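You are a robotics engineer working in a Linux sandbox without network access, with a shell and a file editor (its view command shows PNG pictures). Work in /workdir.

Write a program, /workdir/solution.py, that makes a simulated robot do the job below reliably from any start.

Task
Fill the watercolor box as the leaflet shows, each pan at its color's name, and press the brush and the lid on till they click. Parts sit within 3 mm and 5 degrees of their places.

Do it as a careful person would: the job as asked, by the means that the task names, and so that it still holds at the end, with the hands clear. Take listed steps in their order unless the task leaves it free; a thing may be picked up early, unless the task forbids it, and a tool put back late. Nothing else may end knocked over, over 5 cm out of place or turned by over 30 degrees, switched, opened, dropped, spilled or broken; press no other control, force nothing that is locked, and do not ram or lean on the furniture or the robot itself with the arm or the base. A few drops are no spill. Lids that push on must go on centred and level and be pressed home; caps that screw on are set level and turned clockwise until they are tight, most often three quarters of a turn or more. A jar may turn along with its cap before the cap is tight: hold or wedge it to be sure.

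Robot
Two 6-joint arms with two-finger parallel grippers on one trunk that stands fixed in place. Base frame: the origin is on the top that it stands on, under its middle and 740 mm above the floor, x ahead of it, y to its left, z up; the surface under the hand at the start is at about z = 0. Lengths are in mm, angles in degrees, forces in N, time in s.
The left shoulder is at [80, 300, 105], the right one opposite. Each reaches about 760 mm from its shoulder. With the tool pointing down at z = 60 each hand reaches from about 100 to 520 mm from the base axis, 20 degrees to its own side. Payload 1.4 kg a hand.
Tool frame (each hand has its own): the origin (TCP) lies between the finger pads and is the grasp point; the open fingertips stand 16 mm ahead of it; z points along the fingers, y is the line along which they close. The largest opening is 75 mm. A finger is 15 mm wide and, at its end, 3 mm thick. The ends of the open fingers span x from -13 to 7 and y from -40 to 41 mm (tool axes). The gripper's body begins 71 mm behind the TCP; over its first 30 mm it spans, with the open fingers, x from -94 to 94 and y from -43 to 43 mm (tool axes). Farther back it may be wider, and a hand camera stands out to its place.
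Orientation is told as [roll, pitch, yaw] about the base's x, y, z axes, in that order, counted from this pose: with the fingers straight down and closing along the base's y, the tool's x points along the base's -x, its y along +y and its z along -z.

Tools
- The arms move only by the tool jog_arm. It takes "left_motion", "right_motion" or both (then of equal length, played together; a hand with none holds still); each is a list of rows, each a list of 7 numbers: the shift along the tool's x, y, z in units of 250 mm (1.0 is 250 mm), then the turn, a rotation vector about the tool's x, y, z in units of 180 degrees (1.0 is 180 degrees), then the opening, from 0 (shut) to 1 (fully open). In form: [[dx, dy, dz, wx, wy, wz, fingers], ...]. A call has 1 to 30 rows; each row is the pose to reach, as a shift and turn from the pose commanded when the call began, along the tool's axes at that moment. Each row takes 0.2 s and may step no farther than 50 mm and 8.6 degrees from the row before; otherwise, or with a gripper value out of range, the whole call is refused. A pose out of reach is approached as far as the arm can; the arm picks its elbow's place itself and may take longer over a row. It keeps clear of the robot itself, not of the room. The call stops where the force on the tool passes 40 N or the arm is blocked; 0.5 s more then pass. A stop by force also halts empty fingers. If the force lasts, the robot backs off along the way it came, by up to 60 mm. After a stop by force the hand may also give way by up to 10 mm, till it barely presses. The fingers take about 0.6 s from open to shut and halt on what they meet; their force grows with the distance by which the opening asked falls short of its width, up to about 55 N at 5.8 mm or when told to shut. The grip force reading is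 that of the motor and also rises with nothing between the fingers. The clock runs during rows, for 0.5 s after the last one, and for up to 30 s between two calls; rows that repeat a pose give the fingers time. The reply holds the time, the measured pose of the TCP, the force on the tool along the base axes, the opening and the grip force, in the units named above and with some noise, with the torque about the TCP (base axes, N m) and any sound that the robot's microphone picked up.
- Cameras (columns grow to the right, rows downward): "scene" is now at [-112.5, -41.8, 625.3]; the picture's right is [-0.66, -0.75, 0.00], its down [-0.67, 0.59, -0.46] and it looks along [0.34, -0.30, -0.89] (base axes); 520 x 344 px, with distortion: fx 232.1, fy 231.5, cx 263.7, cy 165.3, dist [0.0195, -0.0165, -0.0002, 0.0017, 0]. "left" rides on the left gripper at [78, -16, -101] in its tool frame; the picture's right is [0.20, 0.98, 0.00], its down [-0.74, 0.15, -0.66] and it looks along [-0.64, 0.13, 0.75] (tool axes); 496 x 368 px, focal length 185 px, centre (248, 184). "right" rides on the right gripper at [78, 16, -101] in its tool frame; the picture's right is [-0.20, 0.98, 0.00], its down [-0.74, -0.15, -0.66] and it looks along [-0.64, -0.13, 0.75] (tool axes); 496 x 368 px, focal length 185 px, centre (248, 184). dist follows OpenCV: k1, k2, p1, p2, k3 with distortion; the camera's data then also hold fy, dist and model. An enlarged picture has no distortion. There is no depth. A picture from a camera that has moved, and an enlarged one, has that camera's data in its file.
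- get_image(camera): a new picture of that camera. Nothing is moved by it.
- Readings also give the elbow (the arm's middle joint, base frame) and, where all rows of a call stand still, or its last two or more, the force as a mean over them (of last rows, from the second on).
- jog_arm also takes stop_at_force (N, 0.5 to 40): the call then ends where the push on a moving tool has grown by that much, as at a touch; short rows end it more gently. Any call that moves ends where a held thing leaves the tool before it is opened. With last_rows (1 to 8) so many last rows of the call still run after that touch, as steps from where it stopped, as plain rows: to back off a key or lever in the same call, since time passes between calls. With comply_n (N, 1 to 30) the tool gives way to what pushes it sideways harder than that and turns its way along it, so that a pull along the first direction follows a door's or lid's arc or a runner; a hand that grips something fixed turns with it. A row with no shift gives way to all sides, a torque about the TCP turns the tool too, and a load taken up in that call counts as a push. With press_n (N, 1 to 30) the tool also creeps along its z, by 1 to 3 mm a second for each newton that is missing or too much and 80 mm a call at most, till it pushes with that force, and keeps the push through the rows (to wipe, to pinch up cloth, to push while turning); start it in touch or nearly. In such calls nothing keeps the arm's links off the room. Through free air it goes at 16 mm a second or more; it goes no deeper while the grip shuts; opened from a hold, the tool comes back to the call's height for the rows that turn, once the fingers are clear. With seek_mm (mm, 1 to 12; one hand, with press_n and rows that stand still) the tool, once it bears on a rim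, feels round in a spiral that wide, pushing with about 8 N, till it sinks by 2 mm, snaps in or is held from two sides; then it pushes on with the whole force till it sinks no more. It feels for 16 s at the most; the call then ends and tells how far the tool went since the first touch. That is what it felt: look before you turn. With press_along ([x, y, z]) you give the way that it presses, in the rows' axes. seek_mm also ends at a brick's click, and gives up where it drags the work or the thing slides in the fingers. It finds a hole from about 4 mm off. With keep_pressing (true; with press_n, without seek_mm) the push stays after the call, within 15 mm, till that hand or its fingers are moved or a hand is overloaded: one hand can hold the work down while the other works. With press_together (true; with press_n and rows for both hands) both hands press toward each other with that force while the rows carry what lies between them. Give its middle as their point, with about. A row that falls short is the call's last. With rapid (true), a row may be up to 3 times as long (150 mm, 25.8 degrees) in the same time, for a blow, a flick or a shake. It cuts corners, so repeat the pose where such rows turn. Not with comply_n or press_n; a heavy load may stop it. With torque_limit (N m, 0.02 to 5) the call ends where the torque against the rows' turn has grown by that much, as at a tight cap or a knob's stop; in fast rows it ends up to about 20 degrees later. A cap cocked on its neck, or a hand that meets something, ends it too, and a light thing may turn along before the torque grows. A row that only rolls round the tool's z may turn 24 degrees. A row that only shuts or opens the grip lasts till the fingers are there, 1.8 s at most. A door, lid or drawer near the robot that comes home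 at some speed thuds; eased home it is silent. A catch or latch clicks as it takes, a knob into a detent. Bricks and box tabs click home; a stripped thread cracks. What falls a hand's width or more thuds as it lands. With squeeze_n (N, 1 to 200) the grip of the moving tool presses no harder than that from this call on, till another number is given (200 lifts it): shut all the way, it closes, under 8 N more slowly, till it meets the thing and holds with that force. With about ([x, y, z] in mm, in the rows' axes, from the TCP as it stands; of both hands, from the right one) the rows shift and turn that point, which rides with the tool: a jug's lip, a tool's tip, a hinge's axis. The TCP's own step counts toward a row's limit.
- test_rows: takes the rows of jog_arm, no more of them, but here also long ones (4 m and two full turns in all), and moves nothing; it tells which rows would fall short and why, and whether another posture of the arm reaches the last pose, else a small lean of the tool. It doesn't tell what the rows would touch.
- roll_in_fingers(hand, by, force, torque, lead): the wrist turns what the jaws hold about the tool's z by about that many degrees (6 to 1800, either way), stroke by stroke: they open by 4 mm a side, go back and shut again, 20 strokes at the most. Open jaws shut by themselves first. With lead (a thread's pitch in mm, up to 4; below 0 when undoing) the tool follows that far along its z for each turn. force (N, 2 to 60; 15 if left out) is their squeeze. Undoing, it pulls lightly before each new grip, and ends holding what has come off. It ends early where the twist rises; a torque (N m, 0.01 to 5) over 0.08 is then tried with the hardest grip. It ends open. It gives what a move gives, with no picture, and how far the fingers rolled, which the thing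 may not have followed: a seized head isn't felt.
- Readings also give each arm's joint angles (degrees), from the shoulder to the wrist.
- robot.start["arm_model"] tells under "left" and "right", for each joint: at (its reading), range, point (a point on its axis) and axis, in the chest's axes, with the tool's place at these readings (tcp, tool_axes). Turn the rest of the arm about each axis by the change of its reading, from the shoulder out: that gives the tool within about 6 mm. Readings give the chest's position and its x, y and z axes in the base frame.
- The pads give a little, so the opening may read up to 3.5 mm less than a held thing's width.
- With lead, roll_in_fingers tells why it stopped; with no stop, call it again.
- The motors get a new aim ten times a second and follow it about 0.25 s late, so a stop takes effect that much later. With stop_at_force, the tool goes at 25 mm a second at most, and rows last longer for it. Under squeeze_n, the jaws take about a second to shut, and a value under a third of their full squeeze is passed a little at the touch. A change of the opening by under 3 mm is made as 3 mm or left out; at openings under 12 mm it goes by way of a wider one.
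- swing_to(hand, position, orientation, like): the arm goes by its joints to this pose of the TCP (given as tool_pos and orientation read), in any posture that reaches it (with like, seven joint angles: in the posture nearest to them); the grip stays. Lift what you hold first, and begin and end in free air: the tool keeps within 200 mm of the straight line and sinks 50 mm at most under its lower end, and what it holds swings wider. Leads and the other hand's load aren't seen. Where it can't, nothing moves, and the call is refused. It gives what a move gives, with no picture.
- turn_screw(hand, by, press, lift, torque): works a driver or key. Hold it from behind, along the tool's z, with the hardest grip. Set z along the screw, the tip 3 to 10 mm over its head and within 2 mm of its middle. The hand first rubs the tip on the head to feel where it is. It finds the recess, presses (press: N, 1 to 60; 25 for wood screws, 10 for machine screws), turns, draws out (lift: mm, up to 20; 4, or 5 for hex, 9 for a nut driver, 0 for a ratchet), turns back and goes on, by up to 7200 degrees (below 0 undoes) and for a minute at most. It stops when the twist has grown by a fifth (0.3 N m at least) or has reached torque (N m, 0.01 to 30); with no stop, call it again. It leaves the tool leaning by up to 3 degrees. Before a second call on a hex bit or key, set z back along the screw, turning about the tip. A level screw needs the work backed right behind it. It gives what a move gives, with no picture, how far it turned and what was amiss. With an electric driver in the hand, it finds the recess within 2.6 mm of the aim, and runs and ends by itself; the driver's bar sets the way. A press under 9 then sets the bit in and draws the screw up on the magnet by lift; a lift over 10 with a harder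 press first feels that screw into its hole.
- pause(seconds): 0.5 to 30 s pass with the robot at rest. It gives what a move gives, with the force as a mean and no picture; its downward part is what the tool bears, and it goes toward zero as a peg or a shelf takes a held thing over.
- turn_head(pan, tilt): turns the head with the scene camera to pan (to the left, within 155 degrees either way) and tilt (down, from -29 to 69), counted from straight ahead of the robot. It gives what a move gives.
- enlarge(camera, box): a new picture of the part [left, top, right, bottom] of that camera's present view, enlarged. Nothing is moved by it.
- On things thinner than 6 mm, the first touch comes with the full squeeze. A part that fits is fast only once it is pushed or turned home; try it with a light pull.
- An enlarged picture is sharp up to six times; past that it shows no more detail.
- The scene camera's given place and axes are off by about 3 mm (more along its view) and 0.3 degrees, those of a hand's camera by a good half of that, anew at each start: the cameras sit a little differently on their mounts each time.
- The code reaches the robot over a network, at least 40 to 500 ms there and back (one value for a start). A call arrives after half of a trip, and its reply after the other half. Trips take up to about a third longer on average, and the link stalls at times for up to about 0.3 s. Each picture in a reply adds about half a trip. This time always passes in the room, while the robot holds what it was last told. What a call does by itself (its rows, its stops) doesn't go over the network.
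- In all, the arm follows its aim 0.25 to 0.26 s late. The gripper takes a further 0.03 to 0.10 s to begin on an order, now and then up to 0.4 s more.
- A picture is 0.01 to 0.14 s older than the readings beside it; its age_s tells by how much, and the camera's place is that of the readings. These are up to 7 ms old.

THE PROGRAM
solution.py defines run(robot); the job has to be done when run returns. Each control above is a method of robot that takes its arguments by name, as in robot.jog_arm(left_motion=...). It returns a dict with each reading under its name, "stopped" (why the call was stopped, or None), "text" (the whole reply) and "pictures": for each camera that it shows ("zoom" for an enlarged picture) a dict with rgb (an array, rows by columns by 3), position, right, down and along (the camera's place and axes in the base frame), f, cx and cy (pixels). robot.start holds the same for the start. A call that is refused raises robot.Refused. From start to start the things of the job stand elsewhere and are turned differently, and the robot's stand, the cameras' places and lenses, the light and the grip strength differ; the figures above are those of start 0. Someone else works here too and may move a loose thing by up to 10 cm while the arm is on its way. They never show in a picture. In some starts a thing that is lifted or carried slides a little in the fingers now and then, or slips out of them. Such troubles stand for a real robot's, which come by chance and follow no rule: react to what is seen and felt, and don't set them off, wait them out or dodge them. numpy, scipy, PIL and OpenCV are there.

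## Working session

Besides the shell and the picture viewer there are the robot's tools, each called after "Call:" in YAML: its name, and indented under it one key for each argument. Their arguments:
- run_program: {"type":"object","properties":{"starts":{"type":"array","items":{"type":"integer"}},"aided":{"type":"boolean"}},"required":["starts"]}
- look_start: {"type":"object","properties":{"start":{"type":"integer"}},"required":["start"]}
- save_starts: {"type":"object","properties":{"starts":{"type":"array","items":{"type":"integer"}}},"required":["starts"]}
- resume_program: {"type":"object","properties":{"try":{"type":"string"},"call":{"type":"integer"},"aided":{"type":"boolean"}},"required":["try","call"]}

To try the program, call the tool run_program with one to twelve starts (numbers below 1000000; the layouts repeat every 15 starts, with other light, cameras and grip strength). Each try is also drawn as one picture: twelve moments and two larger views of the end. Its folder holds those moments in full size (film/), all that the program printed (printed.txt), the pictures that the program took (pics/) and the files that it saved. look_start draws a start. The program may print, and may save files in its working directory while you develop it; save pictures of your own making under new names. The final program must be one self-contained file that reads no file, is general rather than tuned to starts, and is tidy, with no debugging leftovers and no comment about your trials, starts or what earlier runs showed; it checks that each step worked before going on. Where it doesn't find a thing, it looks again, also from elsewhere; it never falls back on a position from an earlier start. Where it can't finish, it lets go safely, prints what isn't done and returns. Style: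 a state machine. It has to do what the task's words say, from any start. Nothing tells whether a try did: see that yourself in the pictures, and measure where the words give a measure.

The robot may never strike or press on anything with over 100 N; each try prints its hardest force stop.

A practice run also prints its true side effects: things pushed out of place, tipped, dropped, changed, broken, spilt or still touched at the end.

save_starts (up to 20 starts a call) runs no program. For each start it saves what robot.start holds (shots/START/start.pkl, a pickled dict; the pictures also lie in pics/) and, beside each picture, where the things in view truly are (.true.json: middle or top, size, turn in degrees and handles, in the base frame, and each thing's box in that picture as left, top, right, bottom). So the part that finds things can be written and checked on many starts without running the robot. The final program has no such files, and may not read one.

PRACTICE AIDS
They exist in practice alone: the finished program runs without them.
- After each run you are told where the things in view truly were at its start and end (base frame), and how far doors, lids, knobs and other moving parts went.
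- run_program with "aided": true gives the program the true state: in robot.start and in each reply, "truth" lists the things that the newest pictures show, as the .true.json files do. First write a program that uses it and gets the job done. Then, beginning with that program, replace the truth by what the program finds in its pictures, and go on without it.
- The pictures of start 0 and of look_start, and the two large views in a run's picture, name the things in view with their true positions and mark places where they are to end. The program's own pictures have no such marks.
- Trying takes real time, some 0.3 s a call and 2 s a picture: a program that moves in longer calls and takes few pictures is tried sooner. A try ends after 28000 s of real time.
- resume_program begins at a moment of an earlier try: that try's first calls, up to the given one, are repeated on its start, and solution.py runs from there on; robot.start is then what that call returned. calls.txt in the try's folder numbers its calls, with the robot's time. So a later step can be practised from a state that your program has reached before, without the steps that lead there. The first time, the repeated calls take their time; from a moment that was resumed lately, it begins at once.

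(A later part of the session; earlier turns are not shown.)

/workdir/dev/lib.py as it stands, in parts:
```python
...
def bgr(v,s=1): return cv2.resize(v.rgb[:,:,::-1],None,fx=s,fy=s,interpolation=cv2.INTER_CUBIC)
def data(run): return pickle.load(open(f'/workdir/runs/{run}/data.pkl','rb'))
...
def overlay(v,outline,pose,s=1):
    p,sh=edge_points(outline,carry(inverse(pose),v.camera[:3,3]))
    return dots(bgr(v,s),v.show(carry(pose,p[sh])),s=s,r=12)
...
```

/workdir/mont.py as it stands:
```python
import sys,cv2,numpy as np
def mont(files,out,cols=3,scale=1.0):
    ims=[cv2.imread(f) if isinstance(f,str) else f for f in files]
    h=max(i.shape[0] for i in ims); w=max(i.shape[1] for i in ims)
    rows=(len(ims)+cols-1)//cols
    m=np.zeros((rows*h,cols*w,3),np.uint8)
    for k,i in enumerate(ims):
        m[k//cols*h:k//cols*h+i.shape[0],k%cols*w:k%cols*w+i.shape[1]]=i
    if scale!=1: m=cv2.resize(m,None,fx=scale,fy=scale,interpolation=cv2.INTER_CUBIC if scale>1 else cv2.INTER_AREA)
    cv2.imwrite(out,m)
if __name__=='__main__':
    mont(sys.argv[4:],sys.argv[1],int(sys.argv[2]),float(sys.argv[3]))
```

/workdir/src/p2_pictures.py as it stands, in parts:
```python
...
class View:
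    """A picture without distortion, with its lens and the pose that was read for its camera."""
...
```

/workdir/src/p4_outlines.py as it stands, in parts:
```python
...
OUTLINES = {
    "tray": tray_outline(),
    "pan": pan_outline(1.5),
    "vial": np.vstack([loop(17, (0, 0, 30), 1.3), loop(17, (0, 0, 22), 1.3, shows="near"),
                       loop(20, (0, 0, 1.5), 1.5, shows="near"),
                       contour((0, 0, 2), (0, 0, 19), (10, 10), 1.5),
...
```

```bash
cd /workdir/runs; for s in 0 4; do grep -v "^ held" 011_start$s/printed.txt | cut -c1-140 | sed 's/None //; s/  */ /g; s/\.0,/,/g' ; done | cut -c1-125; head -40 011_start3/printed.txt | cut -c1-200
```

```text
tips True [-1.16 -0.74 0.4 ]
tips True [-0.23 -0.03 -2.49]
orange 24 0.0
orange see 0.03 [-10.12 -3.13 0.23 0.02 0.02 -2.29]
 grasp [-1.36 -0.5 0.06 0.2 0.17 -0.01] w 0.0 19.5 [0.6 0.8 0.3]
missed
yellow 24 0.0
yellow see 1.00 [ 4.86 8.36 -1.73 0.06 -0.34 -0.49]
 grasp [0.04 0.75 0.66 0.19 0.19 0.4 ] w 23.2 32.1 [-0.7 -0.2 -0.3]
TRY yellow A 135 [ 1. 0.9 -0.5] 0.73 [-0.1 0.5 0.3 -0.4 -0.6 0.4] F [4.1 1. 6.9] z 9.0 [293, -309.0] -90.0
TRY yellow B 135 [-0.7 -0.8 -0.4] 0.72 [-0.2 0.7 0.3 0.5 -0.1 0. ] F [3.7 1.6 7.3] z 9.0 [293, -309.0] -90.0
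TRY yellow C 135 [0.3 0.9 0.5] 0.73 [-0.2 0.7 0.3 0.2 -0.6 -0. ] F [2.8 0.3 6. ] z 9.0 [293, -309.0] -90.0
TRY yellow P 135 [0. 0. 0.] 0.75 [ 0.6 -0.1 0.2 0.1 -0. -0.1] F [2.6 0.6 3.8] z 9.0 [293, -309.0] -90.0
TRY yellow A 225 [ 0. -0.1 -0.4] 0.73 [-0.3 -0.1 0.2 0.4 0.1 -0.1] F [-1.6 -1. 7.8] z 9.0 [293, -309.0] -90.0
TRY yellow B 225 [ 0.3 -0.2 0.1] 0.73 [-0.3 -0.1 0.3 0.2 -0.3 0. ] F [-1.9 -0.8 7.3] z 9.0 [293, -309.0] -90.0
TRY yellow C 315 [0.9 0.6 0.3] 0.73 [ 0.6 -0.2 0.2 -0.4 0.1 -0. ] F [-2.1 -2.9 6.1] z 9.0 [293, -309.0] -90.0
TRY yellow P 315 [0. 0. 0.] 0.74 [-0. -0.1 0.3 0.2 -0.2 -0.2] F [1.9 0.3 3.8] z 9.0 [293, -309.0] -90.0
TRY yellow A 315 [-0.8 0. 0.5] 0.74 [ 0.5 -0.2 0.3 0. 0.6 -0.1] F [-1.3 -1.7 4.9] z 9.0 [293, -309.0] -90.0
TRY yellow B 135 [-0.8 -0.9 -0.5] 0.72 [-0.3 0.6 0.3 0.3 -0.4 -0.1] F [3.2 0.8 8.6] z 9.0 [293, -309.0] -90.0
TRY yellow C 135 [0.3 0.2 0.2] 0.73 [-0.2 0.6 0.2 0. -0.2 -0.1] F [2.3 1.2 4.3] z 9.0 [293, -309.0] -90.0
TRY yellow P 135 [0. 0. 0.] 0.76 [ 0.3 0.3 0.2 0. 0. -0.2] F [ 0.8 -0.3 5. ] z 9.0 [293, -309.0] -90.0
TRY yellow A 135 [0. 0. 0.] 0.71 [-0.3 0.5 0.3 0.1 -0.4 -0. ] F [2.1 0.9 5.8] z 9.0 [293, -309.0] -90.0
TRY yellow A 315 [0. 0. 0.] 0.73 [ 0.5 -0.2 0.2 -0.1 0.3 -0.1] F [-3.4 -2. 6.1] z 9.0 [293, -309.0] -90.0
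TRY yellow A 45 [0. 0. 0.] 0.74 [ 0.5 0.6 0.2 -0.2 0.3 -0.1] F [ 4.1 -0.7 6.5] z 9.0 [293, -309.0] -90.0
 end [8, 22.0] 0 [293, -309, 14.0] -90.0
vial 20 0.0
vial see 0.78 [ 0.36 -1.65 -3.55 0.7 -2.79 1.89]
 grasp [ -4.79 -6.66 -46.97 0.16 -0.06 8.59] w 0.3 0.0 [1.5 0.8 0.2]
missed
dish 44 0.4
dish see 0.88 [ 0.9 2.94 2.92 0.72 0.08 -0.05]
 grasp [ 0.66 0.49 0.91 -0.39 0.42 0.46] w 43.2 35.2 [ 0.2 0.1 -0.7]
TRY dish A 45 [-0.4 0.4 0.5] 0.66 [-0.5 -0.6 3.5 -0.1 0.2 -0.3] F [ 0.8 0. 16.7] z 11.0 [293, -309.0] -90.0
TRY dish B 135 [-0.9 0.2 0.2] 0.65 [-0.4 0.3 3.4 -0.7 -0.3 -0.1] F [ 0.7 -0.2 19.8] z 11.0 [293, -309.0] -90.0
TRY dish C 135 [-0.4 0.6 -0.6] 0.66 [-0.4 0.2 3.4 -0.4 0.1 -0. ] F [ 1. 2.7 22. ] z 11.0 [293, -309.0] -90.0
TRY dish P 45 [0. 0. 0.] 0.65 [-0.5 0. 3.6 -0. 0.1 0.1] F [ 1.2 -0.1 17.2] z 11.0 [293, -309.0] -90.0
TRY dish A 225 [ 0.8 -0.4 -0.3] 0.64 [-1.2 0.3 3.3 -0.2 0.5 -0.2] F [-0.6 4.3 20. ] z 11.0 [293, -309.0] -90.0
TRY dish B 45 [ 0. -0.8 0.6] 0.64 [-0.4 -0.7 3.4 -0.3 -0.2 -0.1] F [ 0.3 1.4 19.3] z 11.0 [293, -309.0] -90.0
TRY dish C 45 [-0.5 -0. -0.6] 0.63 [-0.5 -0.2 3.4 -0.2 0.1 -0.1] F [ 1.2 2.2 22.7] z 11.0 [293, -309.0] -90.0
TRY dish P 135 [0. 0. 0.] 0.64 [-0.4 -0.1 3.6 0.1 0.1 0.1] F [ 0.6 0.8 15.7] z 11.0 [293, -309.0] -90.0
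TRY dish A 315 [-0.7 0.2 0.3] 0.65 [-1.4 -0.5 3.5 -0.5 -0.2 -0.1] F [-2.3 2.5 19. ] z 11.0 [293, -309.0] -90.0
TRY dish B 45 [ 0.1 0.9 -0. ] 0.42 [-4.5 2.3 5.8 0.7 -1.1 -0.5] F [ 0.5 -1.3 26. ] z 13.0 [293, -309.0] -90.0
TRY dish C 45 [-0.9 0.1 0.2] 0.65 [-0.4 0.6 3.8 0.7 -0.1 -0.2] F [-0.1 2.2 25.8] z 11.0 [293, -309.0] -90.0
TRY dish P 225 [0. 0. 0.] 0.65 [-0.7 -0.4 3.5 -0.2 0.1 0.6] F [-0.2 1.7 20.6] z 11.0 [293, -309.0] -90.0
TRY dish A 225 [0. 0. 0.] 0.65 [-1. 0.4 3.1 -0.5 0.3 -0.3] F [-0.9 2.5 21. ] z 11.0 [293, -309.0] -90.0
TRY dish A 45 [0. 0. 0.] 0.65 [-0.3 -0.6 3.3 -0.2 0.2 -0.1] F [ 0.6 1.2 19.1] z 11.0 [293, -309.0] -90.0
TRY dish A 315 [0. 0. 0.] 0.66 [-0.6 -0.5 3.3 -0.1 -0.2 0. ] F [-2. 3.3 19.1] z 11.0 [293, -309.0] -90.0
 end [8, 26.0] 0 [293, -309, 14.0] -90.0
cup 38 0.0
cup see 0.77 [ 1. -0.69 0.69 -0.18 -0.18 0.61]
 grasp [ 1.49 -0.54 -0.87 -0.33 0.1 -0.17] w 37.0 33.2 [-0.1 0. -0.6]
TRY cup A 135 [ 0.8 0.1 -0.1] 0.67 [-1.4 -0.5 0.9 0.3 1. 0.1] F [-2. 2.8 8.7] z 8.0 [293, -309.0] -90.0
TRY cup B 315 [ 0.6 -0.2 -0.5] 0.67 [-2.3 -0.7 1.1 -0.5 0.2 0.1] F [-2.6 1.2 7.2] z 8.0 [293, -309.0] -90.0
TRY cup C 45 [-0.3 0.1 0.2] 0.67 [-2.3 -0.3 1.3 -0.3 0. 0.2] F [ 2.2 -0.5 8.3] z 8.0 [293, -309.0] -90.0
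TRY cup P 225 [0. 0. 0.] 0.67 [-1.5 -0. 1. -0.4 0.6 -0.2] F [0.6 0.3 6.4] z 8.0 [293, -309.0] -90.0
TRY cup A 315 [ 0.4 0.3 -0.2] 0.72 [-2.1 -0.4 1.2 -0.5 0.5 0. ] F [-1.5 1.9 9. ] z 8.0 [293, -309.0] -90.0
TRY cup B 45 [-0.5 0.8 -0.1] 0.70 [-1.6 -0.4 1.3 -0.3 0.4 0.4] F [1.2 1.6 9.7] z 8.0 [293, -309.0] -90.0
TRY cup C 135 [-1. -0. -0.6] 0.70 [-1.9 -0.1 1.4 -0.1 1.7 0.3] F [ 1.3 1.8 10.1] z 8.0 [293, -309.0] -90.0
TRY cup P 45 [0. 0. 0.] 0.67 [-0.7 1.2 5.3 -0.2 0.8 0.1] F [ 1.6 1.6 15.3] z 11.0 [293, -309.0] -90.0
TRY cup A 315 [-0.9 -0.3 0.6] 0.70 [-2.9 -1.3 0.6 -0.8 0.4 -0. ] F [-2. -0.2 5.1] z 7.0 [293, -309.0] -90.0
TRY cup B 225 [-0.5 0.8 0.1] 0.67 [-0.3 0.3 3.8 -0.8 1.4 0.1] F [-0.8 3.5 13.4] z 10.0 [293, -309.0] -90.0
TRY cup C 315 [ 0.5 -0.7 0.1] 0.71 [-3.7 -1.9 0.8 -0.7 0.3 -0. ] F [-2.8 -0.1 3.7] z 7.0 [293, -309.0] -90.0
TRY cup P 225 [0. 0. 0.] 0.67 [-0.4 -0.2 3.4 -0.4 0.2 0. ] F [ 3.3 0.9 11. ] z 10.0 [293, -309.0] -90.0
TRY cup A 135 [0. 0. 0.] 0.68 [-1.4 -0. 3.3 0.1 1.3 0.4] F [ 4.5 2.9 10.4] z 10.0 [293, -309.0] -90.0
TRY cup A 135 [0. 0. 0.] 0.70 [-1.7 -0.2 3. 0.3 1.3 0.4] F [ 3. 2.8 12.9] z 9.0 [293, -309.0] -90.0
TRY cup A 135 [0. 0. 0.] 0.70 [-0.8 0.2 3.3 0.1 1.2 0.6] F [2.9 1.4 8.8] z 10.0 [293, -309.0] -90.0
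 end [8, 36.0] 0 [293, -309, 14.0] -90.0
real 702
 
tips True [ 0.48 -2.06 0.1 ]
tips True [0.94 0.16 0.14]
orange 24 0.4
orange see 1.00 [-2.35 1.65 -0.69 -0.24 0.09 -0.16]
 grasp [-1.15 1.51 -1.93 0.1 -0.15 -0.29] w 22.9 39.8 [-0.4 0.5 0. ]
TRY orange A 225 [ 1. 0.9 -0.5] 0.76 [-0.4 0.2 0.2 -0.6 -0.1 0.1] F [-4.4 -3.3 0.7] z 8.0 [503, -43.0] 3.0
TRY orange B 135 [-0.7 -0.8 -0.4] 0.76 [-0.4 0.2 0.1 -0.1 -0.9 -0.1] F [2. 2.3 2.8] z 8.0 [503, -43.0] 3.0
TRY orange C 225 [0.3 0.9 0.5] 0.77 [ 0.3 -0.4 0.1 0.5 0.1 0.1] F [-4.7 -3.4 0.4] z 8.0 [503, -43.0] 3.0
TRY orange P 135 [0. 0. 0.] 0.75 [-0.4 0.2 0.1 0. -0.5 -0.2] F [2.5 1.1 1. ] z 8.0 [503, -43.0] 3.0
TRY orange A 315 [ 0. -0.1 -0.4] 0.78 [ 0.2 -0.5 0.1 0.4 0.5 0.3] F [-5.3 -3.2 0.2] z 8.0 [503, -43.0] 3.0
TRY orange B 315 [ 0.3 -0.2 0.1] 0.77 [ 0.3 -0.4 0. 0.2 0.3 0. ] F [2.1 2.2 5.7] z 8.0 [503, -43.0] 3.0
TRY orange C 315 [-0.6 0.6 0.7] 0.76 [-0. -0.4 0.1 0.4 -0.2 0.1] F [6.8 4.9 3.3] z 8.0 [503, -43.0] 3.0
TRY orange P 315 [0. 0. 0.] 0.77 [-0.4 0.2 0.4 -0.3 -0. 0.1] F [1.6 1. 0.6] z 8.0 [503, -43.0] 3.0
TRY orange A 225 [0.4 0.8 0.6] 0.75 [ 0.3 0.2 0.1 0. -0.4 -0.1] F [-6.8 -4.7 -1.3] z 8.0 [503, -43.0] 3.0
TRY orange B 135 [ 0.7 -0.5 -0.6] 0.78 [-0.1 0.1 0.2 -0.4 -0.3 -0.5] F [-3.2 -1.7 1.7] z 8.0 [503, -43.0] 3.0
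TRY orange C 135 [-0.8 -0.2 0.6] 0.76 [-0.4 0.2 0.3 -0.3 -0.9 0.1] F [-2.5 -1.7 0.5] z 8.0 [503, -43.0] 3.0
TRY orange P 135 [0. 0. 0.] 0.76 [-0.1 -0.5 0. 0. 0.3 0.1] F [-0.2 -0.3 3.5] z 8.0 [503, -43.0] 3.0
TRY orange A 135 [0. 0. 0.] 0.76 [ 0.2 0.3 0.1 -0.1 -0.2 -0.2] F [-6. -4. -1.2] z 8.0 [503, -43.0] 3.0
 end [8, 22.0] 0 [503, -43, 14.0] 3.0
yellow 36 0.4
yellow see 0.98 [ 0.21 -0.7 -0.55 -0.37 -0.36 -0.08]
 grasp [-0.59 0.13 -2.79 0.04 -0.39 0.18] w 34.7 40.2 [0. 0.4 1.6]
TRY yellow A 45 [-0.4 0.4 0.5] 0.68 [-0.5 0.3 -0.2 -0.3 0.2 0.2] F [1.9 0.3 6.9] z 8.0 [503, -43.0] 3.0
TRY yellow B 135 [-0.9 0.2 0.2] 0.69 [-0.6 0.2 -0.1 -0.5 -0.5 0.1] F [-2.6 -1.3 0.7] z 8.0 [503, -43.0] 3.0
TRY yellow C 135 [-0.4 0.6 -0.6] 0.69 [-0.1 -0.2 1.2 0.4 -0.3 -0.1] F [-5.6 -3.4 -1.4] z 9.0 [503, -43.0] 3.0
TRY yellow P 45 [0. 0. 0.] 0.69 [-0.4 0.5 -0.2 -0.1 0.1 -0.1] F [4.5 3.6 5.9] z 8.0 [503, -43.0] 3.0
TRY yellow A 315 [ 0.8 -0.4 -0.3] 0.69 [-0.3 -0.2 -0.1 0.6 0.6 0.2] F [2.4 3.2 6.7] z 8.0 [503, -43.0] 3.0
TRY yellow B 45 [ 0. -0.8 0.6] 0.68 [-0.3 0.4 -0.2 0.1 -0.2 0. ] F [3.1 3.3 2.2] z 8.0 [503, -43.0] 3.0
TRY yellow C 45 [-0.5 -0. -0.6] 0.69 [-0.4 0.3 -0.1 0.4 0.1 0.8] F [3.5 2.3 7.7] z 8.0 [504, -42.0] 3.0
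TRY yellow P 135 [0. 0. 0.] 0.70 [-0.2 0.1 -0.2 0.1 -0.1 -0. ] F [2.8 1.1 2.3] z 8.0 [504, -42.0] 3.0
TRY yellow A 315 [-0.7 0.2 0.3] 0.71 [-0.3 -0.1 -0. 0.1 0.6 0.2] F [4.2 2.5 3.4] z 8.0 [504, -42.0] 3.0
TRY yellow B 45 [ 0.1 0.9 -0. ] 0.69 [-0.3 0.5 -0.1 -0.4 -0.4 -0.1] F [3.2 2.4 4.2] z 8.0 [504, -42.0] 3.0
TRY yellow C 45 [-0.9 0.1 0.2] 0.69 [-0.5 0.4 0. 0.2 -0. 0.5] F [3.6 3. 2.5] z 8.0 [504, -42.0] 3.0
TRY yellow P 225 [0. 0. 0.] 0.69 [-0.3 0.5 -0.1 -0.1 0.1 -0.1] F [-0.4 0.6 3. ] z 8.0 [504, -42.0] 3.0
TRY yellow A 225 [0. 0. 0.] 0.70 [-0.3 0.5 0.1 -0.2 -0.1 0.2] F [-3. -2.2 1.3] z 8.0 [504, -42.0] 3.0
 end [8, 22.0] 0 [504, -42, 14.0] 3.0
vial 20 4.0
vial see 0.94 [ 0.75 -1.19 -0.19 -0.23 0.06 1.81]
 grasp [ 0.03 0.49 -1.15 -0. -0.04 0.08] w 18.5 37.4 [-1.3 -3.1 -0.1]
TRY vial A 135 [-0.9 0.8 0.1] 0.76 [ 0.6 0.2 4.3 -0.5 -0.5 0. ] F [-4.8 -3. 2.8] z 12.0 [504, -42.0] 3.0
TRY vial B 135 [ 0.8 -0.2 0.1] 0.76 [ 3.3 2.9 5.7 0. -0.9 0.2] F [-7.2 -4.1 1.3] z 14.0 [504, -42.0] 3.0
TRY vial C 225 [ 0.9 -0.3 0.4] 0.79 [ 1.7 -5. 6. -0. -1.2 -0.2] F [-7.5 -5.1 4. ] z 14.0 [504, -42.0] 3.0
TRY vial P 135 [0. 0. 0.] 0.76 [ 0.1 0.5 -0.1 -0.2 -0.1 -0.1] F [-6.2 -3.8 -0.6] z 8.0 [504, -42.0] 3.0
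TRY vial A 315 [0.8 0.2 0.4] 0.78 [ 0.8 -0.4 -0. 1.1 -0.1 0.2] F [3.8 2.2 4.9] z 8.0 [504, -42.0] 3.0
TRY vial B 315 [ 0.5 -0.3 0.4] 0.78 [ 0.7 -0.4 -0.1 1.1 0. 0.1] F [3.4 1.8 4.8] z 8.0 [504, -42.0] 3.0
TRY vial C 135 [0.9 0.3 0.2] 0.75 [ 3.4 2.1 5.6 0.3 -1.1 0.1] F [-4.5 -1.7 0.9] z 14.0 [504, -42.0] 3.0
TRY vial P 45 [0. 0. 0.] 0.76 [ 0.7 -0.4 -0.2 0.2 -0.1 -0. ] F [-4.3 -3.4 -0.7] z 8.0 [504, -42.0] 3.0
TRY vial A 135 [ 0.9 -0.1 0.1] 0.74 [ 3.7 3.8 5.7 -0. -0.9 0.4] F [-3.8 0. 4.1] z 14.0 [504, -42.0] 3.0
TRY vial B 315 [-0.2 0.5 0.4] 0.76 [ 0.7 -0.3 -0.1 0.9 -0.1 -0.2] F [-7.9 -4.3 0.1] z 8.0 [504, -42.0] 3.0
TRY vial C 315 [-1. 0.2 -0.2] 0.78 [ 0.7 -0.4 -0.1 0.8 -0.3 0.3] F [6.7 2.4 3.2] z 8.0 [504, -42.0] 3.0
TRY vial P 45 [0. 0. 0.] 0.79 [ 0.8 0.1 -0.3 0.1 -0.2 0.1] F [-1.1 -0.9 0.6] z 8.0 [504, -42.0] 3.0
TRY vial A 315 [0. 0. 0.] 0.78 [ 1.7 -0.3 4.7 1.1 -0.8 0.2] F [2.4 0.7 7.6] z 13.0 [504, -42.0] 3.0
TRY vial A 225 [0. 0. 0.] 0.79 [ 0.1 -0.4 -0.2 0.7 -0.6 0.2] F [-4.8 -3. -0.3] z 8.0 [504, -42.0] 3.0
 end [8, 38.0] 0 [504, -42, 14.0] 3.0
dish 44 4.0
dish see 0.97 [ 1.06 -0.1 -0.84 -0.34 -0.31 -0.69]
 grasp [ 0.15 -0.2 -0.31 -0.18 -0.04 -0.36] w 42.8 38.3 [ 0.7 -0.8 0.4]
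TRY dish A 225 [-0.3 0.8 0.2] 0.83 [ 1.7 -2.6 5.5 0.1 -0.9 -0.2] F [-6.9 -3.4 0.4] z 14.0 [504, -42.0] 3.0
TRY dish B 135 [-0.5 0.7 0.1] 0.67 [-0.3 7.1 5.1 0.9 -0.7 0.2] F [-6. -2.2 2.1] z 13.0 [504, -42.0] 3.0
TRY dish C 135 [-0.7 -0.7 0.6] 0.70 [ 0.1 6.8 5.1 1.2 -0.9 0.3] F [-1.1 0.9 4.8] z 13.0 [504, -42.0] 3.0
TRY dish P 45 [0. 0. 0.] 0.71 [ 1. -0.2 -0.8 0.3 0.2 0.1] F [4.3 2.9 3.1] z 8.0 [504, -42.0] 3.0
TRY dish A 135 [-0.9 0.5 0.4] 0.70 [ 0.4 5.6 5.2 0.9 -0.9 0.4] F [-7.2 -3.4 -0.4] z 14.0 [504, -42.0] 3.0
TRY dish B 135 [-0.9 0. -0.5] 0.71 [-0.7 5.8 5.1 1. -0.8 0.3] F [-6. -0.9 3.6] z 13.0 [504, -42.0] 3.0
TRY dish C 135 [-0.9 -0.9 -0.4] 0.71 [ 0.8 6. 5.3 1.1 -1.1 0.6] F [-6.9 -2.4 2.4] z 13.0 [504, -42.0] 3.0
TRY dish P 135 [0. 0. 0.] 0.73 [ 0.5 -0.6 -0.7 0.4 -0. -0. ] F [5.5 2.8 3.9] z 8.0 [504, -42.0] 3.0
TRY dish A 225 [0.1 0.1 0.5] 0.79 [ 1.4 -3.2 5.4 0.1 -0.8 -0.4] F [-9.2 -4.8 2.4] z 14.0 [504, -42.0] 3.0
TRY dish B 135 [-0.5 -0.8 0.1] 0.72 [ 0.1 4.5 5.3 0.8 -1.2 0.6] F [-6.8 -2.3 -0.5] z 14.0 [504, -42.0] 3.0
TRY dish C 135 [ 0.1 -1. 0.4] 0.73 [ 0.7 4.5 5.3 1. -1.1 0.3] F [-7.2 -2. 1.7] z 13.0 [504, -42.0] 3.0
TRY dish P 135 [0. 0. 0.] 0.66 [ 1.1 -0.4 1. -0.1 -0.1 -0. ] F [-10.4 -4.5 -1.8] z 10.0 [504, -42.0] 3.0
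TRY dish A 225 [0. 0. 0.] 0.72 [ 0.9 -0.1 1.1 0.9 -0.3 0. ] F [-5.6 -3. -0.9] z 10.0 [504, -42.0] 3.0
TRY dish A 225 [0. 0. 0.] 0.81 [ 2.1 -2.9 5.7 0.4 -1.1 -0.6] F [-5.8 -2.5 2.1] z 14.0 [504, -42.0] 3.0
TRY dish A 135 [0. 0. 0.] 0.74 [-1.1 5.6 5. 0.9 -0.6 0.9] F [-5.5 -2.1 2. ] z 14.0 [504, -42.0] 3.0
 end [8, 33.0] 9 [504, -42, 14.0] 3.0
cup 38 5.4
cup see 0.91 [ 1.39 -1.15 0.91 -0.03 -0.25 -1.4 ]
 grasp [-2.14 0.09 -0.31 -0.08 -0.2 0.12] w 37.1 37.9 [-0.5 -0.3 1.4]
TRY cup A 135 [-0.1 0.5 -0.1] 0.73 [ 1.9 3.5 5.3 -0.4 -0.5 0. ] F [-6.3 -2.6 -1. ] z 14.0 [504, -42.0] 3.0
TRY cup B 225 [-0.7 -0.9 -0.5] 0.79 [ 1.7 -4.2 5.6 0. -1. -0.4] F [-7.6 -3.7 2.3] z 14.0 [504, -42.0] 3.0
TRY cup C 225 [0.8 0.6 0.2] 0.80 [ 0.9 -3.3 5.5 -0. -0.6 -0.5] F [-8.4 -5.4 4.5] z 14.0 [504, -42.0] 3.0
TRY cup P 315 [0. 0. 0.] 0.77 [ 2. 0.5 -0.5 0.2 -0.4 0.2] F [4.9 1.3 3.3] z 8.0 [504, -42.0] 3.0
TRY cup A 225 [ 0.3 -0.7 -0.3] 0.78 [ 0.3 -4.7 5.6 -0.1 -1.2 -1. ] F [-5.4 -3. 2. ] z 14.0 [504, -42.0] 3.0
TRY cup B 135 [ 0.1 -0.6 -0.3] 0.77 [ 1.2 0.6 -0.5 -0.7 -0.4 0. ] F [-4.9 -2.3 0.7] z 8.0 [504, -42.0] 3.0
TRY cup C 225 [-0.7 0.9 -0.2] 0.78 [ 1.2 -1.9 4.9 -0.1 -1. -0.7] F [-5.8 -3.7 -0.6] z 13.0 [504, -42.0] 3.0
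TRY cup P 135 [0. 0. 0.] 0.77 [ 1.3 0.6 -0.5 0.1 -0.1 0.2] F [0.2 0.9 1.3] z 8.0 [504, -42.0] 3.0
TRY cup A 225 [ 0.5 -0.4 -0.4] 0.75 [ 1.2 -5.3 5.6 -0.1 -1. -0.7] F [-9.8 -4.2 0.7] z 14.0 [504, -42.0] 3.0
TRY cup B 135 [ 0.7 -0.7 -0.7] 0.78 [ 0.6 0.9 1.6 -0.5 -0.4 -0. ] F [-0.7 -0.4 2.8] z 10.0 [504, -42.0] 3.0
TRY cup C 135 [-0.9 0.6 0.4] 0.79 [-0.2 6. 5.8 -0.1 -0.9 0.4] F [-6.2 -2.9 1.4] z 14.0 [504, -42.0] 3.0
TRY cup P 315 [0. 0. 0.] 0.75 [ 0.7 -0.4 1.8 0.1 -0.4 0.3] F [3.9 2.6 3.2] z 10.0 [504, -42.0] 3.0
TRY cup A 135 [0. 0. 0.] 0.59 [ 1.9 0.4 2.8 -0.7 -0.4 -0.3] F [0.3 0.5 3.3] z 14.0 [504, -42.0] 3.0
TRY cup A 135 [0. 0. 0.] 0.77 [ 1. 0.9 1.4 -0.5 -0.4 0. ] F [-8.5 -3.7 -0.2] z 10.0 [504, -42.0] 3.0
TRY cup A 135 [0. 0. 0.] 0.58 [ 3.9 2.1 2.9 -0.8 -0.5 -0.3] F [-2.9 -0.9 2.2] z 14.0 [504, -42.0] 3.0
 end [6, 46.0] 14 [504, -42, 14.0] 3.0
real 945
 
tips True [ 0.39 -1.67  0.55]
tips True [ 2.25  0.64 -0.69]
brush 0.0
brush see 0.77 [-1.74 -1.56 -2.49  0.02  1.14 -1.11]
 grasp None [-0.61 -1.02  1.17  0.03  0.12 -0.05] w 9.0 36.0 [-0.8  0.3 -0.1]
 held 0.89 [-0.59  0.86 -0.51 -0.02  0.06  0.94] tool [ 0.23 -0.14 10.04]
 held 0.98 [-0.06 -0.02 -0.1   0.01 -0.07 -0.14] tool [ 0.17 -0.12 10.15]
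  over 0.93 [ 0.23 -0.69 15.83 -0.21 -0.09 -0.29] F [3.4 1.7 0.2] true [ 4.8 -0.7 17. ]
  over 0.93 [-0.51  0.79 11.03 -0.18 -0.07  0.17] F [0.1 0.7 0.7] true [ 3.9  0.4 12. ]
8 [] [-0.4 -0.9 -0.2]
  down 0.93 [ 0.2   0.4   7.82 -0.07  0.02  0.01] F [-0.4 -0.9 -0.2] true [4.9 0.3 9. ]
{'name': 'travel brush', 'centre': [236.0, -220.0, 31.0], 'size': [150.0, 10.0, 10.0], 'yaw': -84.0, 'tilt': 1, 'foot_top_z': [26.0, 36.0]}
5 [] [-0.3  0.4  1.5]
  down 0.94 [ 0.18  0.53  5.91 -0.04  0.05  0.02] F [-0.3  0.4  1.5] true [4.9 0.3 7. ]
{'name': 'travel brush', 'centre': [236.0, -220.0, 29.0], 'size': [150.0, 10.0, 10.0], 'yaw': -84.0, 'tilt': 1, 'foot_top_z': [23.0, 35.0]}
2 [] [0.1 0.8 2.2]
  down 0.93 [0.23 0.5  1.38 0.06 0.07 0.05] F [0.1 0.8 2.2] true [4.9 0.3 3. ]
{'name': 'travel brush', 'centre': [236.0, -220.0, 25.0], 'size': [150.0, 10.0, 10.0], 'yaw': -84.0, 'tilt': 4, 'foot_top_z': [15.0, 35.0]}
-1 [] [-1.4 -0.8  7.4]
  down 0.94 [ 0.24  0.51  1.05 -0.05 -0.17 -0.03] F [-1.4 -0.8  7.4] true [4.9 0.3 3. ]
{'name': 'travel brush', 'centre': [236.0, -220.0, 25.0], 'size': [150.0, 10.0, 10.0], 'yaw': -84.0, 'tilt': 4, 'foot_top_z': [15.0, 35.0]}
-4 [] [-1.5  2.4 18.6]
  down 0.92 [ 0.57  0.51 -1.02 -0.05 -0.25 -0.16] F [-1.5  2.4 18.6] true [4.9 0.3 3. ]
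{'name': 'travel brush', 'centre': [236.0, -220.0, 25.0], 'size': [150.0, 10.0, 10.0], 'yaw': -84.0, 'tilt': 4, 'foot_top_z': [15.0, 35.0]}
-8 [] [-1.8  3.1 24.8]
  down 0.93 [ 0.75  0.52 -2.24  0.01 -0.33 -0.11] F [-1.8  3.1 24.8] true [4.9 0.3 3. ]
{'name': 'travel brush', 'centre': [236.0, -220.0, 25.0], 'size': [150.0, 10.0, 10.0], 'yaw': -84.0, 'tilt': 4, 'foot_top_z': [15.0, 35.0]}
 held 0.79 [ 0.    0.44  0.61  0.   -0.27  0.82] tool [ 0.17 -0.55  9.54]
 end [15.0, 35.0] 4 [239.0, -251.0, 14.0] -84.0
{'name': 'travel brush', 'centre': [236.0, -220.0, 25.0], 'size': [150.0, 10.0, 10.0], 'yaw': -84.0, 'tilt': 4, 'foot_top_z': [15.0, 35.0]}
lid 0.0
w 13.6 [ -0.64   4.37  63.21  -0.35 179.68  -0.92]
{'name': 'clear lid', 'centre': [257.0, -595.0, 76.0], 'size': [261.0, 141.0, 60.0], 'yaw': 91.0, 'tilt': 0, 'foot_top_z': [44.0, 107.0]}
tray 0.6788990825688074
  over 0.69 [ 0.2   0.44 14.95  0.09 -0.26  0.24] F [1.1 0.5 0.7] true [ 1.7 -3.2 14.8]
{'name': 'clear lid', 'centre': [242.0, -249.0, 54.0], 'size': [261.0, 141.0, 60.0], 'yaw': -83.0, 'tilt': 1, 'foot_top_z': [23.0, 86.0]}
  over 0.67 [ 0.49 -0.46  9.99 -0.03 -0.28  0.42] F [0.5 1.3 0. ] true [ 1.6 -4.2  9.8]
{'name': 'clear lid', 'centre': [243.0, -249.0, 50.0], 'size': [261.0, 141.0, 60.0], 'yaw': -83.0, 'tilt': 1, 'foot_top_z': [18.0, 81.0]}
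[]
  down 0.71 [-1.84  0.34  4.19  0.1   0.26 -0.05] F [0.5 0.1 0.4] true [-0.4 -4.   5.8]
```

```bash
cd /workdir/runs; for s in 5 9; do grep -v "^{'name'" 011_start$s/printed.txt | cut -c1-150 | sed 's/None //; s/  */ /g' | sed -n 3,40p; done; grep -A3 "true \[-0.4 -4" 011_start3/printed.txt | cut -c1-200; grep -il click 011_*/calls.txt; sed -n 60,75p 011_start9/calls.txt | cut -c1-160
```

```text
brush 0.0
brush see 0.99 [ 2.27 3.89 -6.94 0.01 0.07 0.01]
 grasp [ 0.25 0.02 1. -0.2 -0.06 -0.26] w 8.7 36.6 [ 4.7 -4.5 1.2]
 held 0.94 [ 0. -0.41 -1.32 -0. -0.67 0.31] tool [-0.2 0.26 10.46]
 held 0.92 [ 0. -0.03 0.35 0. 0.24 -0.04] tool [-0.19 0.23 10.11]
 over 0.93 [ 0.9 2.85 14.67 -0.07 -0.26 -0.69] F [ 0.7 -0.6 0.7] true [-1.9 2.4 17. ]
 over 0.90 [ 0.12 -1.05 9.73 -0.31 0.17 0. ] F [ 1.9 -4. -0.1] true [-2.4 -1.7 12. ]
8 [] [-0.1 -0.2 0.7]
 down 0.93 [0.15 0.67 8.24 0.14 0.15 0. ] F [-0.1 -0.2 0.7] true [-2.6 0.5 10. ]
5 [] [-0.1 -1.7 2. ]
 down 0.92 [ 0.18 0.76 5.34 0.13 0.15 -0.06] F [-0.1 -1.7 2. ] true [-2.6 0.5 7. ]
2 [] [-2.2 1.8 0.2]
 down 0.91 [ 1.13 0.94 1.93 -0.36 -0.17 -0.1 ] F [-2.2 1.8 0.2] true [-1.3 1.1 4. ]
-1 [] [ 1.2 -1.8 3.7]
 down 0.91 [ 1.24 0.8 -0.15 0.03 -0.14 -0.13] F [ 1.2 -1.8 3.7] true [-1.3 1.1 2. ]
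-4 [] [-0.5 -1.7 11.7]
 down 0.90 [ 1.23 0.87 -0.24 0.24 0.04 -0.14] F [-0.5 -1.7 11.7] true [-1.3 1.1 2. ]
-8 [] [-5.9 0.2 24.4]
 down 0.92 [ 0.83 0.91 -2.09 0.31 0.55 -0.13] F [-5.9 0.2 24.4] true [-1.3 1.1 2. ]
 held 0.94 [ 0. 0.01 1.29 0. 0.82 -0.42] tool [-0.18 0.23 8.83]
 end [16.0, 29.0] 23 [211.0, 64.0, 14.0] -158.0
lid 5.4444444444444455
w 13.4 [ 28.28 2. 57.65 -0.14 -145.22 0.49]
tray 0.665389527458493
 over 0.59 [-0.15 -2.63 14.01 -0.53 0.03 0.11] F [ 0.9 0. -0.1] true [ 0.4 -4.5 15.8]
 over 0.59 [ 0.93 -0.52 9.96 0.17 -0.27 0.17] F [-1.1 2.5 -3. ] true [ 1.1 -2.6 10.8]
[]
 down 0.59 [ 0.42 0.05 3.23 0.23 -0.08 0.09] F [-0.7 -1. -0.3] true [ 1.1 -2.6 3.8]
['the left tool went since the first touch: [-0.4, 0.5, -1.7]', 'heard: snap', 'stopped in row 3 (left hand): it sank and bears again, or is held from
 seek 0.57 [-0.04 2.62 -2.63 0.75 -0.66 0.07] F [-0.6 -4.6 6.5] true [ 0. 0. -0.2]
['the left tool went since the first touch: [0.7, -1.4, -1.4]'] [1.7 4.9 3.5]
 seek 0.56 [ 0.67 4.12 -4.84 2.43 -1.31 -0.7 ] F [1.7 4.9 3.5] true [ 0.9 -0.4 -0.2]
['the left tool went since the first touch: [-3.3, -2.4, -2.4]'] [ 2. -1.4 5.1]
 seek 0.40 [-7.01 -1.71 -5.93 -2.32 -4.34 -0.94] F [ 2. -1.4 5.1] true [ 0. 0. -0.2]
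real 202
 
brush 0.0
brush see 1.00 [ 1.49 -0.15 -5.05 0.01 0.29 0.21]
 grasp [ 1.24 -0.93 0.5 -0.19 0.18 -0.15] w 9.0 38.5 [-0.2 0.8 -0.4]
 held 0.97 [ 0. -1.14 -0.83 -0. -0.36 0.08] tool [-0.76 -0.34 10.55]
 held 0.98 [-1.13 -0.16 -0.3 0.01 0.33 -0.13] tool [ 0.38 -0.51 10.86]
 over 0.92 [-0.89 -0.43 14.24 -0.12 -0.12 0.05] F [-0.5 0. 0.5] true [-1. 0.3 17. ]
 over 0.92 [-0.34 -0.99 10.61 0.04 0.06 0.07] F [1.4 1.6 0.3] true [-0. -0.7 13. ]
8 [] [-0.5 2. 0. ]
 down 0.92 [-0.23 0.89 8.3 0.21 0.13 0.08] F [-0.5 2. 0. ] true [ 0. 1.3 11. ]
5 [] [-2. -2.1 -1. ]
 down 0.91 [ 0.54 -0.54 4.05 0.09 0.07 -0.46] F [-2. -2.1 -1. ] true [1. 0.2 7. ]
2 [] [-0.4 -0.5 0.7]
 down 0.92 [ 0.11 0.09 2.28 0.12 0.09 -0.43] F [-0.4 -0.5 0.7] true [-0. 0.3 5. ]
-1 [] [-0.2 0.4 0.9]
 down 0.92 [ 0.04 -0.05 -0.85 -0.12 0.04 0.16] F [-0.2 0.4 0.9] true [-0. 0.3 2. ]
-4 ['heard: snap'] [ 0.6 -2.1 13.5]
 down 0.91 [-0.03 -0. -2.22 0.3 0.74 -0.05] F [ 0.6 -2.1 13.5] true [-0. 0.3 0. ]
-8 [] [ 1.1 -6.6 25. ]
 down 0.91 [-0.09 0.04 -2.66 0.44 0.67 -0.18] F [ 1.1 -6.6 25. ] true [-0. 0.3 0. ]
 held 0.88 [ 0.7 -0.1 -0. -0.01 -0.03 0.12] tool [-0.32 -0.61 10.85]
 end [17.0, 28.0] 1 [210.0, -241.0, 14.0] -88.0
lid 0.4444444444444444
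w 13.7 [ 8.39 -1.21 62.76 0.28 -170.11 -0.64]
tray 0.6903225806451613
 over 0.73 [-0.98 0.02 14.3 0.17 0.01 -0.06] F [-0.6 -1.1 -0.2] true [ 0. 0. 16.8]
 over 0.72 [-0.44 0.16 9.72 0.21 0.05 -0.07] F [ 0. 0.2 -0.9] true [ 0. 1. 11.8]
[]
 down 0.73 [ 0.66 0.19 2.39 -0.15 -0.1 0.03] F [ 2.5 -0.5 -0.8] true [1. 1. 3.8]
['the right tool went since the first touch: [0.8, -0.2, -1.1]', 'heard: snap', 'stopped in row 3 (right hand): it sank and bears again, or is held fr
 seek 0.69 [-0.6 -1.37 -2.8 -0.6 -0.19 -0.1 ] F [-3.1 -1.1 0.3] true [ 0. 0. -0.2]
['the right tool went since the first touch: [-1.3, 0.1, -0.4]'] [ 5.8 -6.8 6.5]
 seek 0.70 [-2.28 -3.11 -4.14 -2.43 1.61 -0.72] F [ 5.8 -6.8 6.5] true [ 0. 1. -0.2]
['the right tool went since the first touch: [1.3, 0.5, -1.7]'] [3.1 7.7 5.9]
 seek 0.72 [-3.57 -1.86 -4.86 -1.12 3.24 -0.39] F [3.1 7.7 5.9] true [ 0. 0. -0.2]
real 193
 
  down 0.71 [-1.84  0.34  4.19  0.1   0.26 -0.05] F [0.5 0.1 0.4] true [-0.4 -4.   5.8]
{'name': 'clear lid', 'centre': [243.0, -251.0, 44.0], 'size': [261.0, 141.0, 60.0], 'yaw': -83.0, 'tilt': 0, 'foot_top_z': [14.0, 74.0]}
['the right tool went since the first touch: [-4.0, 0.2, -6.0]', 'heard: snap', 'stopped in row 3 (right hand): it sank and bears again, or is held from two sides; the commanded pose is now the measur
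  seek 0.69 [-2.38  3.96 -2.06 -0.03  1.16 -0.58] F [-2.7 -2.5  0.6] true [ 0.   0.  -0.2]
60 65.6 s get_image
61 65.7 s enlarge
62 66.9 s jog_arm
63 67.0 s get_image
64 67.8 s jog_arm
65 67.9 s get_image
66 68.1 s get_image
67 69.3 s jog_arm
68 69.4 s get_image
69 69.5 s get_image
70 73.2 s jog_arm
71 73.2 s get_image
72 73.3 s get_image
73 90.4 s jog_arm
74 90.4 s get_image
75 90.6 s get_image
```

View /workdir/runs/011_start9/film.png

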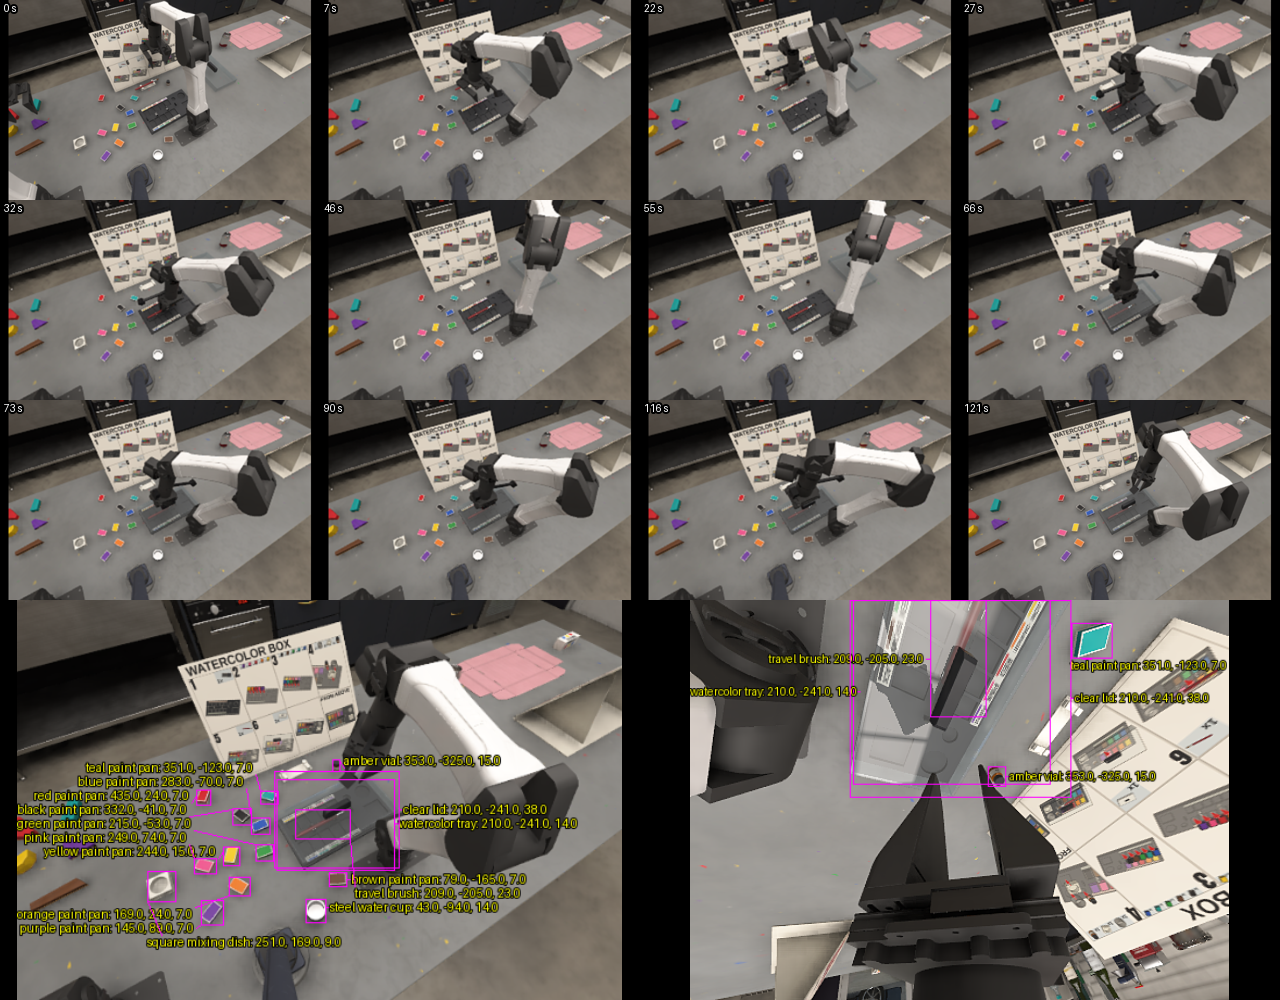

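```bash
cd /workdir/dev; cat > t.py <<'E'
from lib import *
ims=[]
for s in (3,5,9):
    D=data(f'011_start{s}')
    d=[d for d in D if d[0]=='brush'][0]; ims.append(overlay(View(*d[1][0]),OUTLINES['brush'],d[7]))
    H=[d for d in D if d[0]=='held']; d=H[1]; ims.append(overlay(View(*d[1]),OUTLINES['brush'],d[5]))
    for d in D:
        if d[0]=='snap' and d[2] in('brush in','brush done'): ims.append(bgr(View(*d[1])))
mont(ims,'/workdir/pics/a.png',4,1)
ims=[]
for s in (3,5,9):
    D=data(f'011_start{s}'); S=[d for d in D if d[0]=='snap']
    for tag,k in (('lid hover',0),('lid grasped',0),('lid grasped',1),('lid near',0)):
        ims.append(bgr(View(*[d for d in S if d[2]==tag][k][1])))
mont(ims,'/workdir/pics/b.png',4,1)
E
python3 t.py
```

```text
(no output)
```

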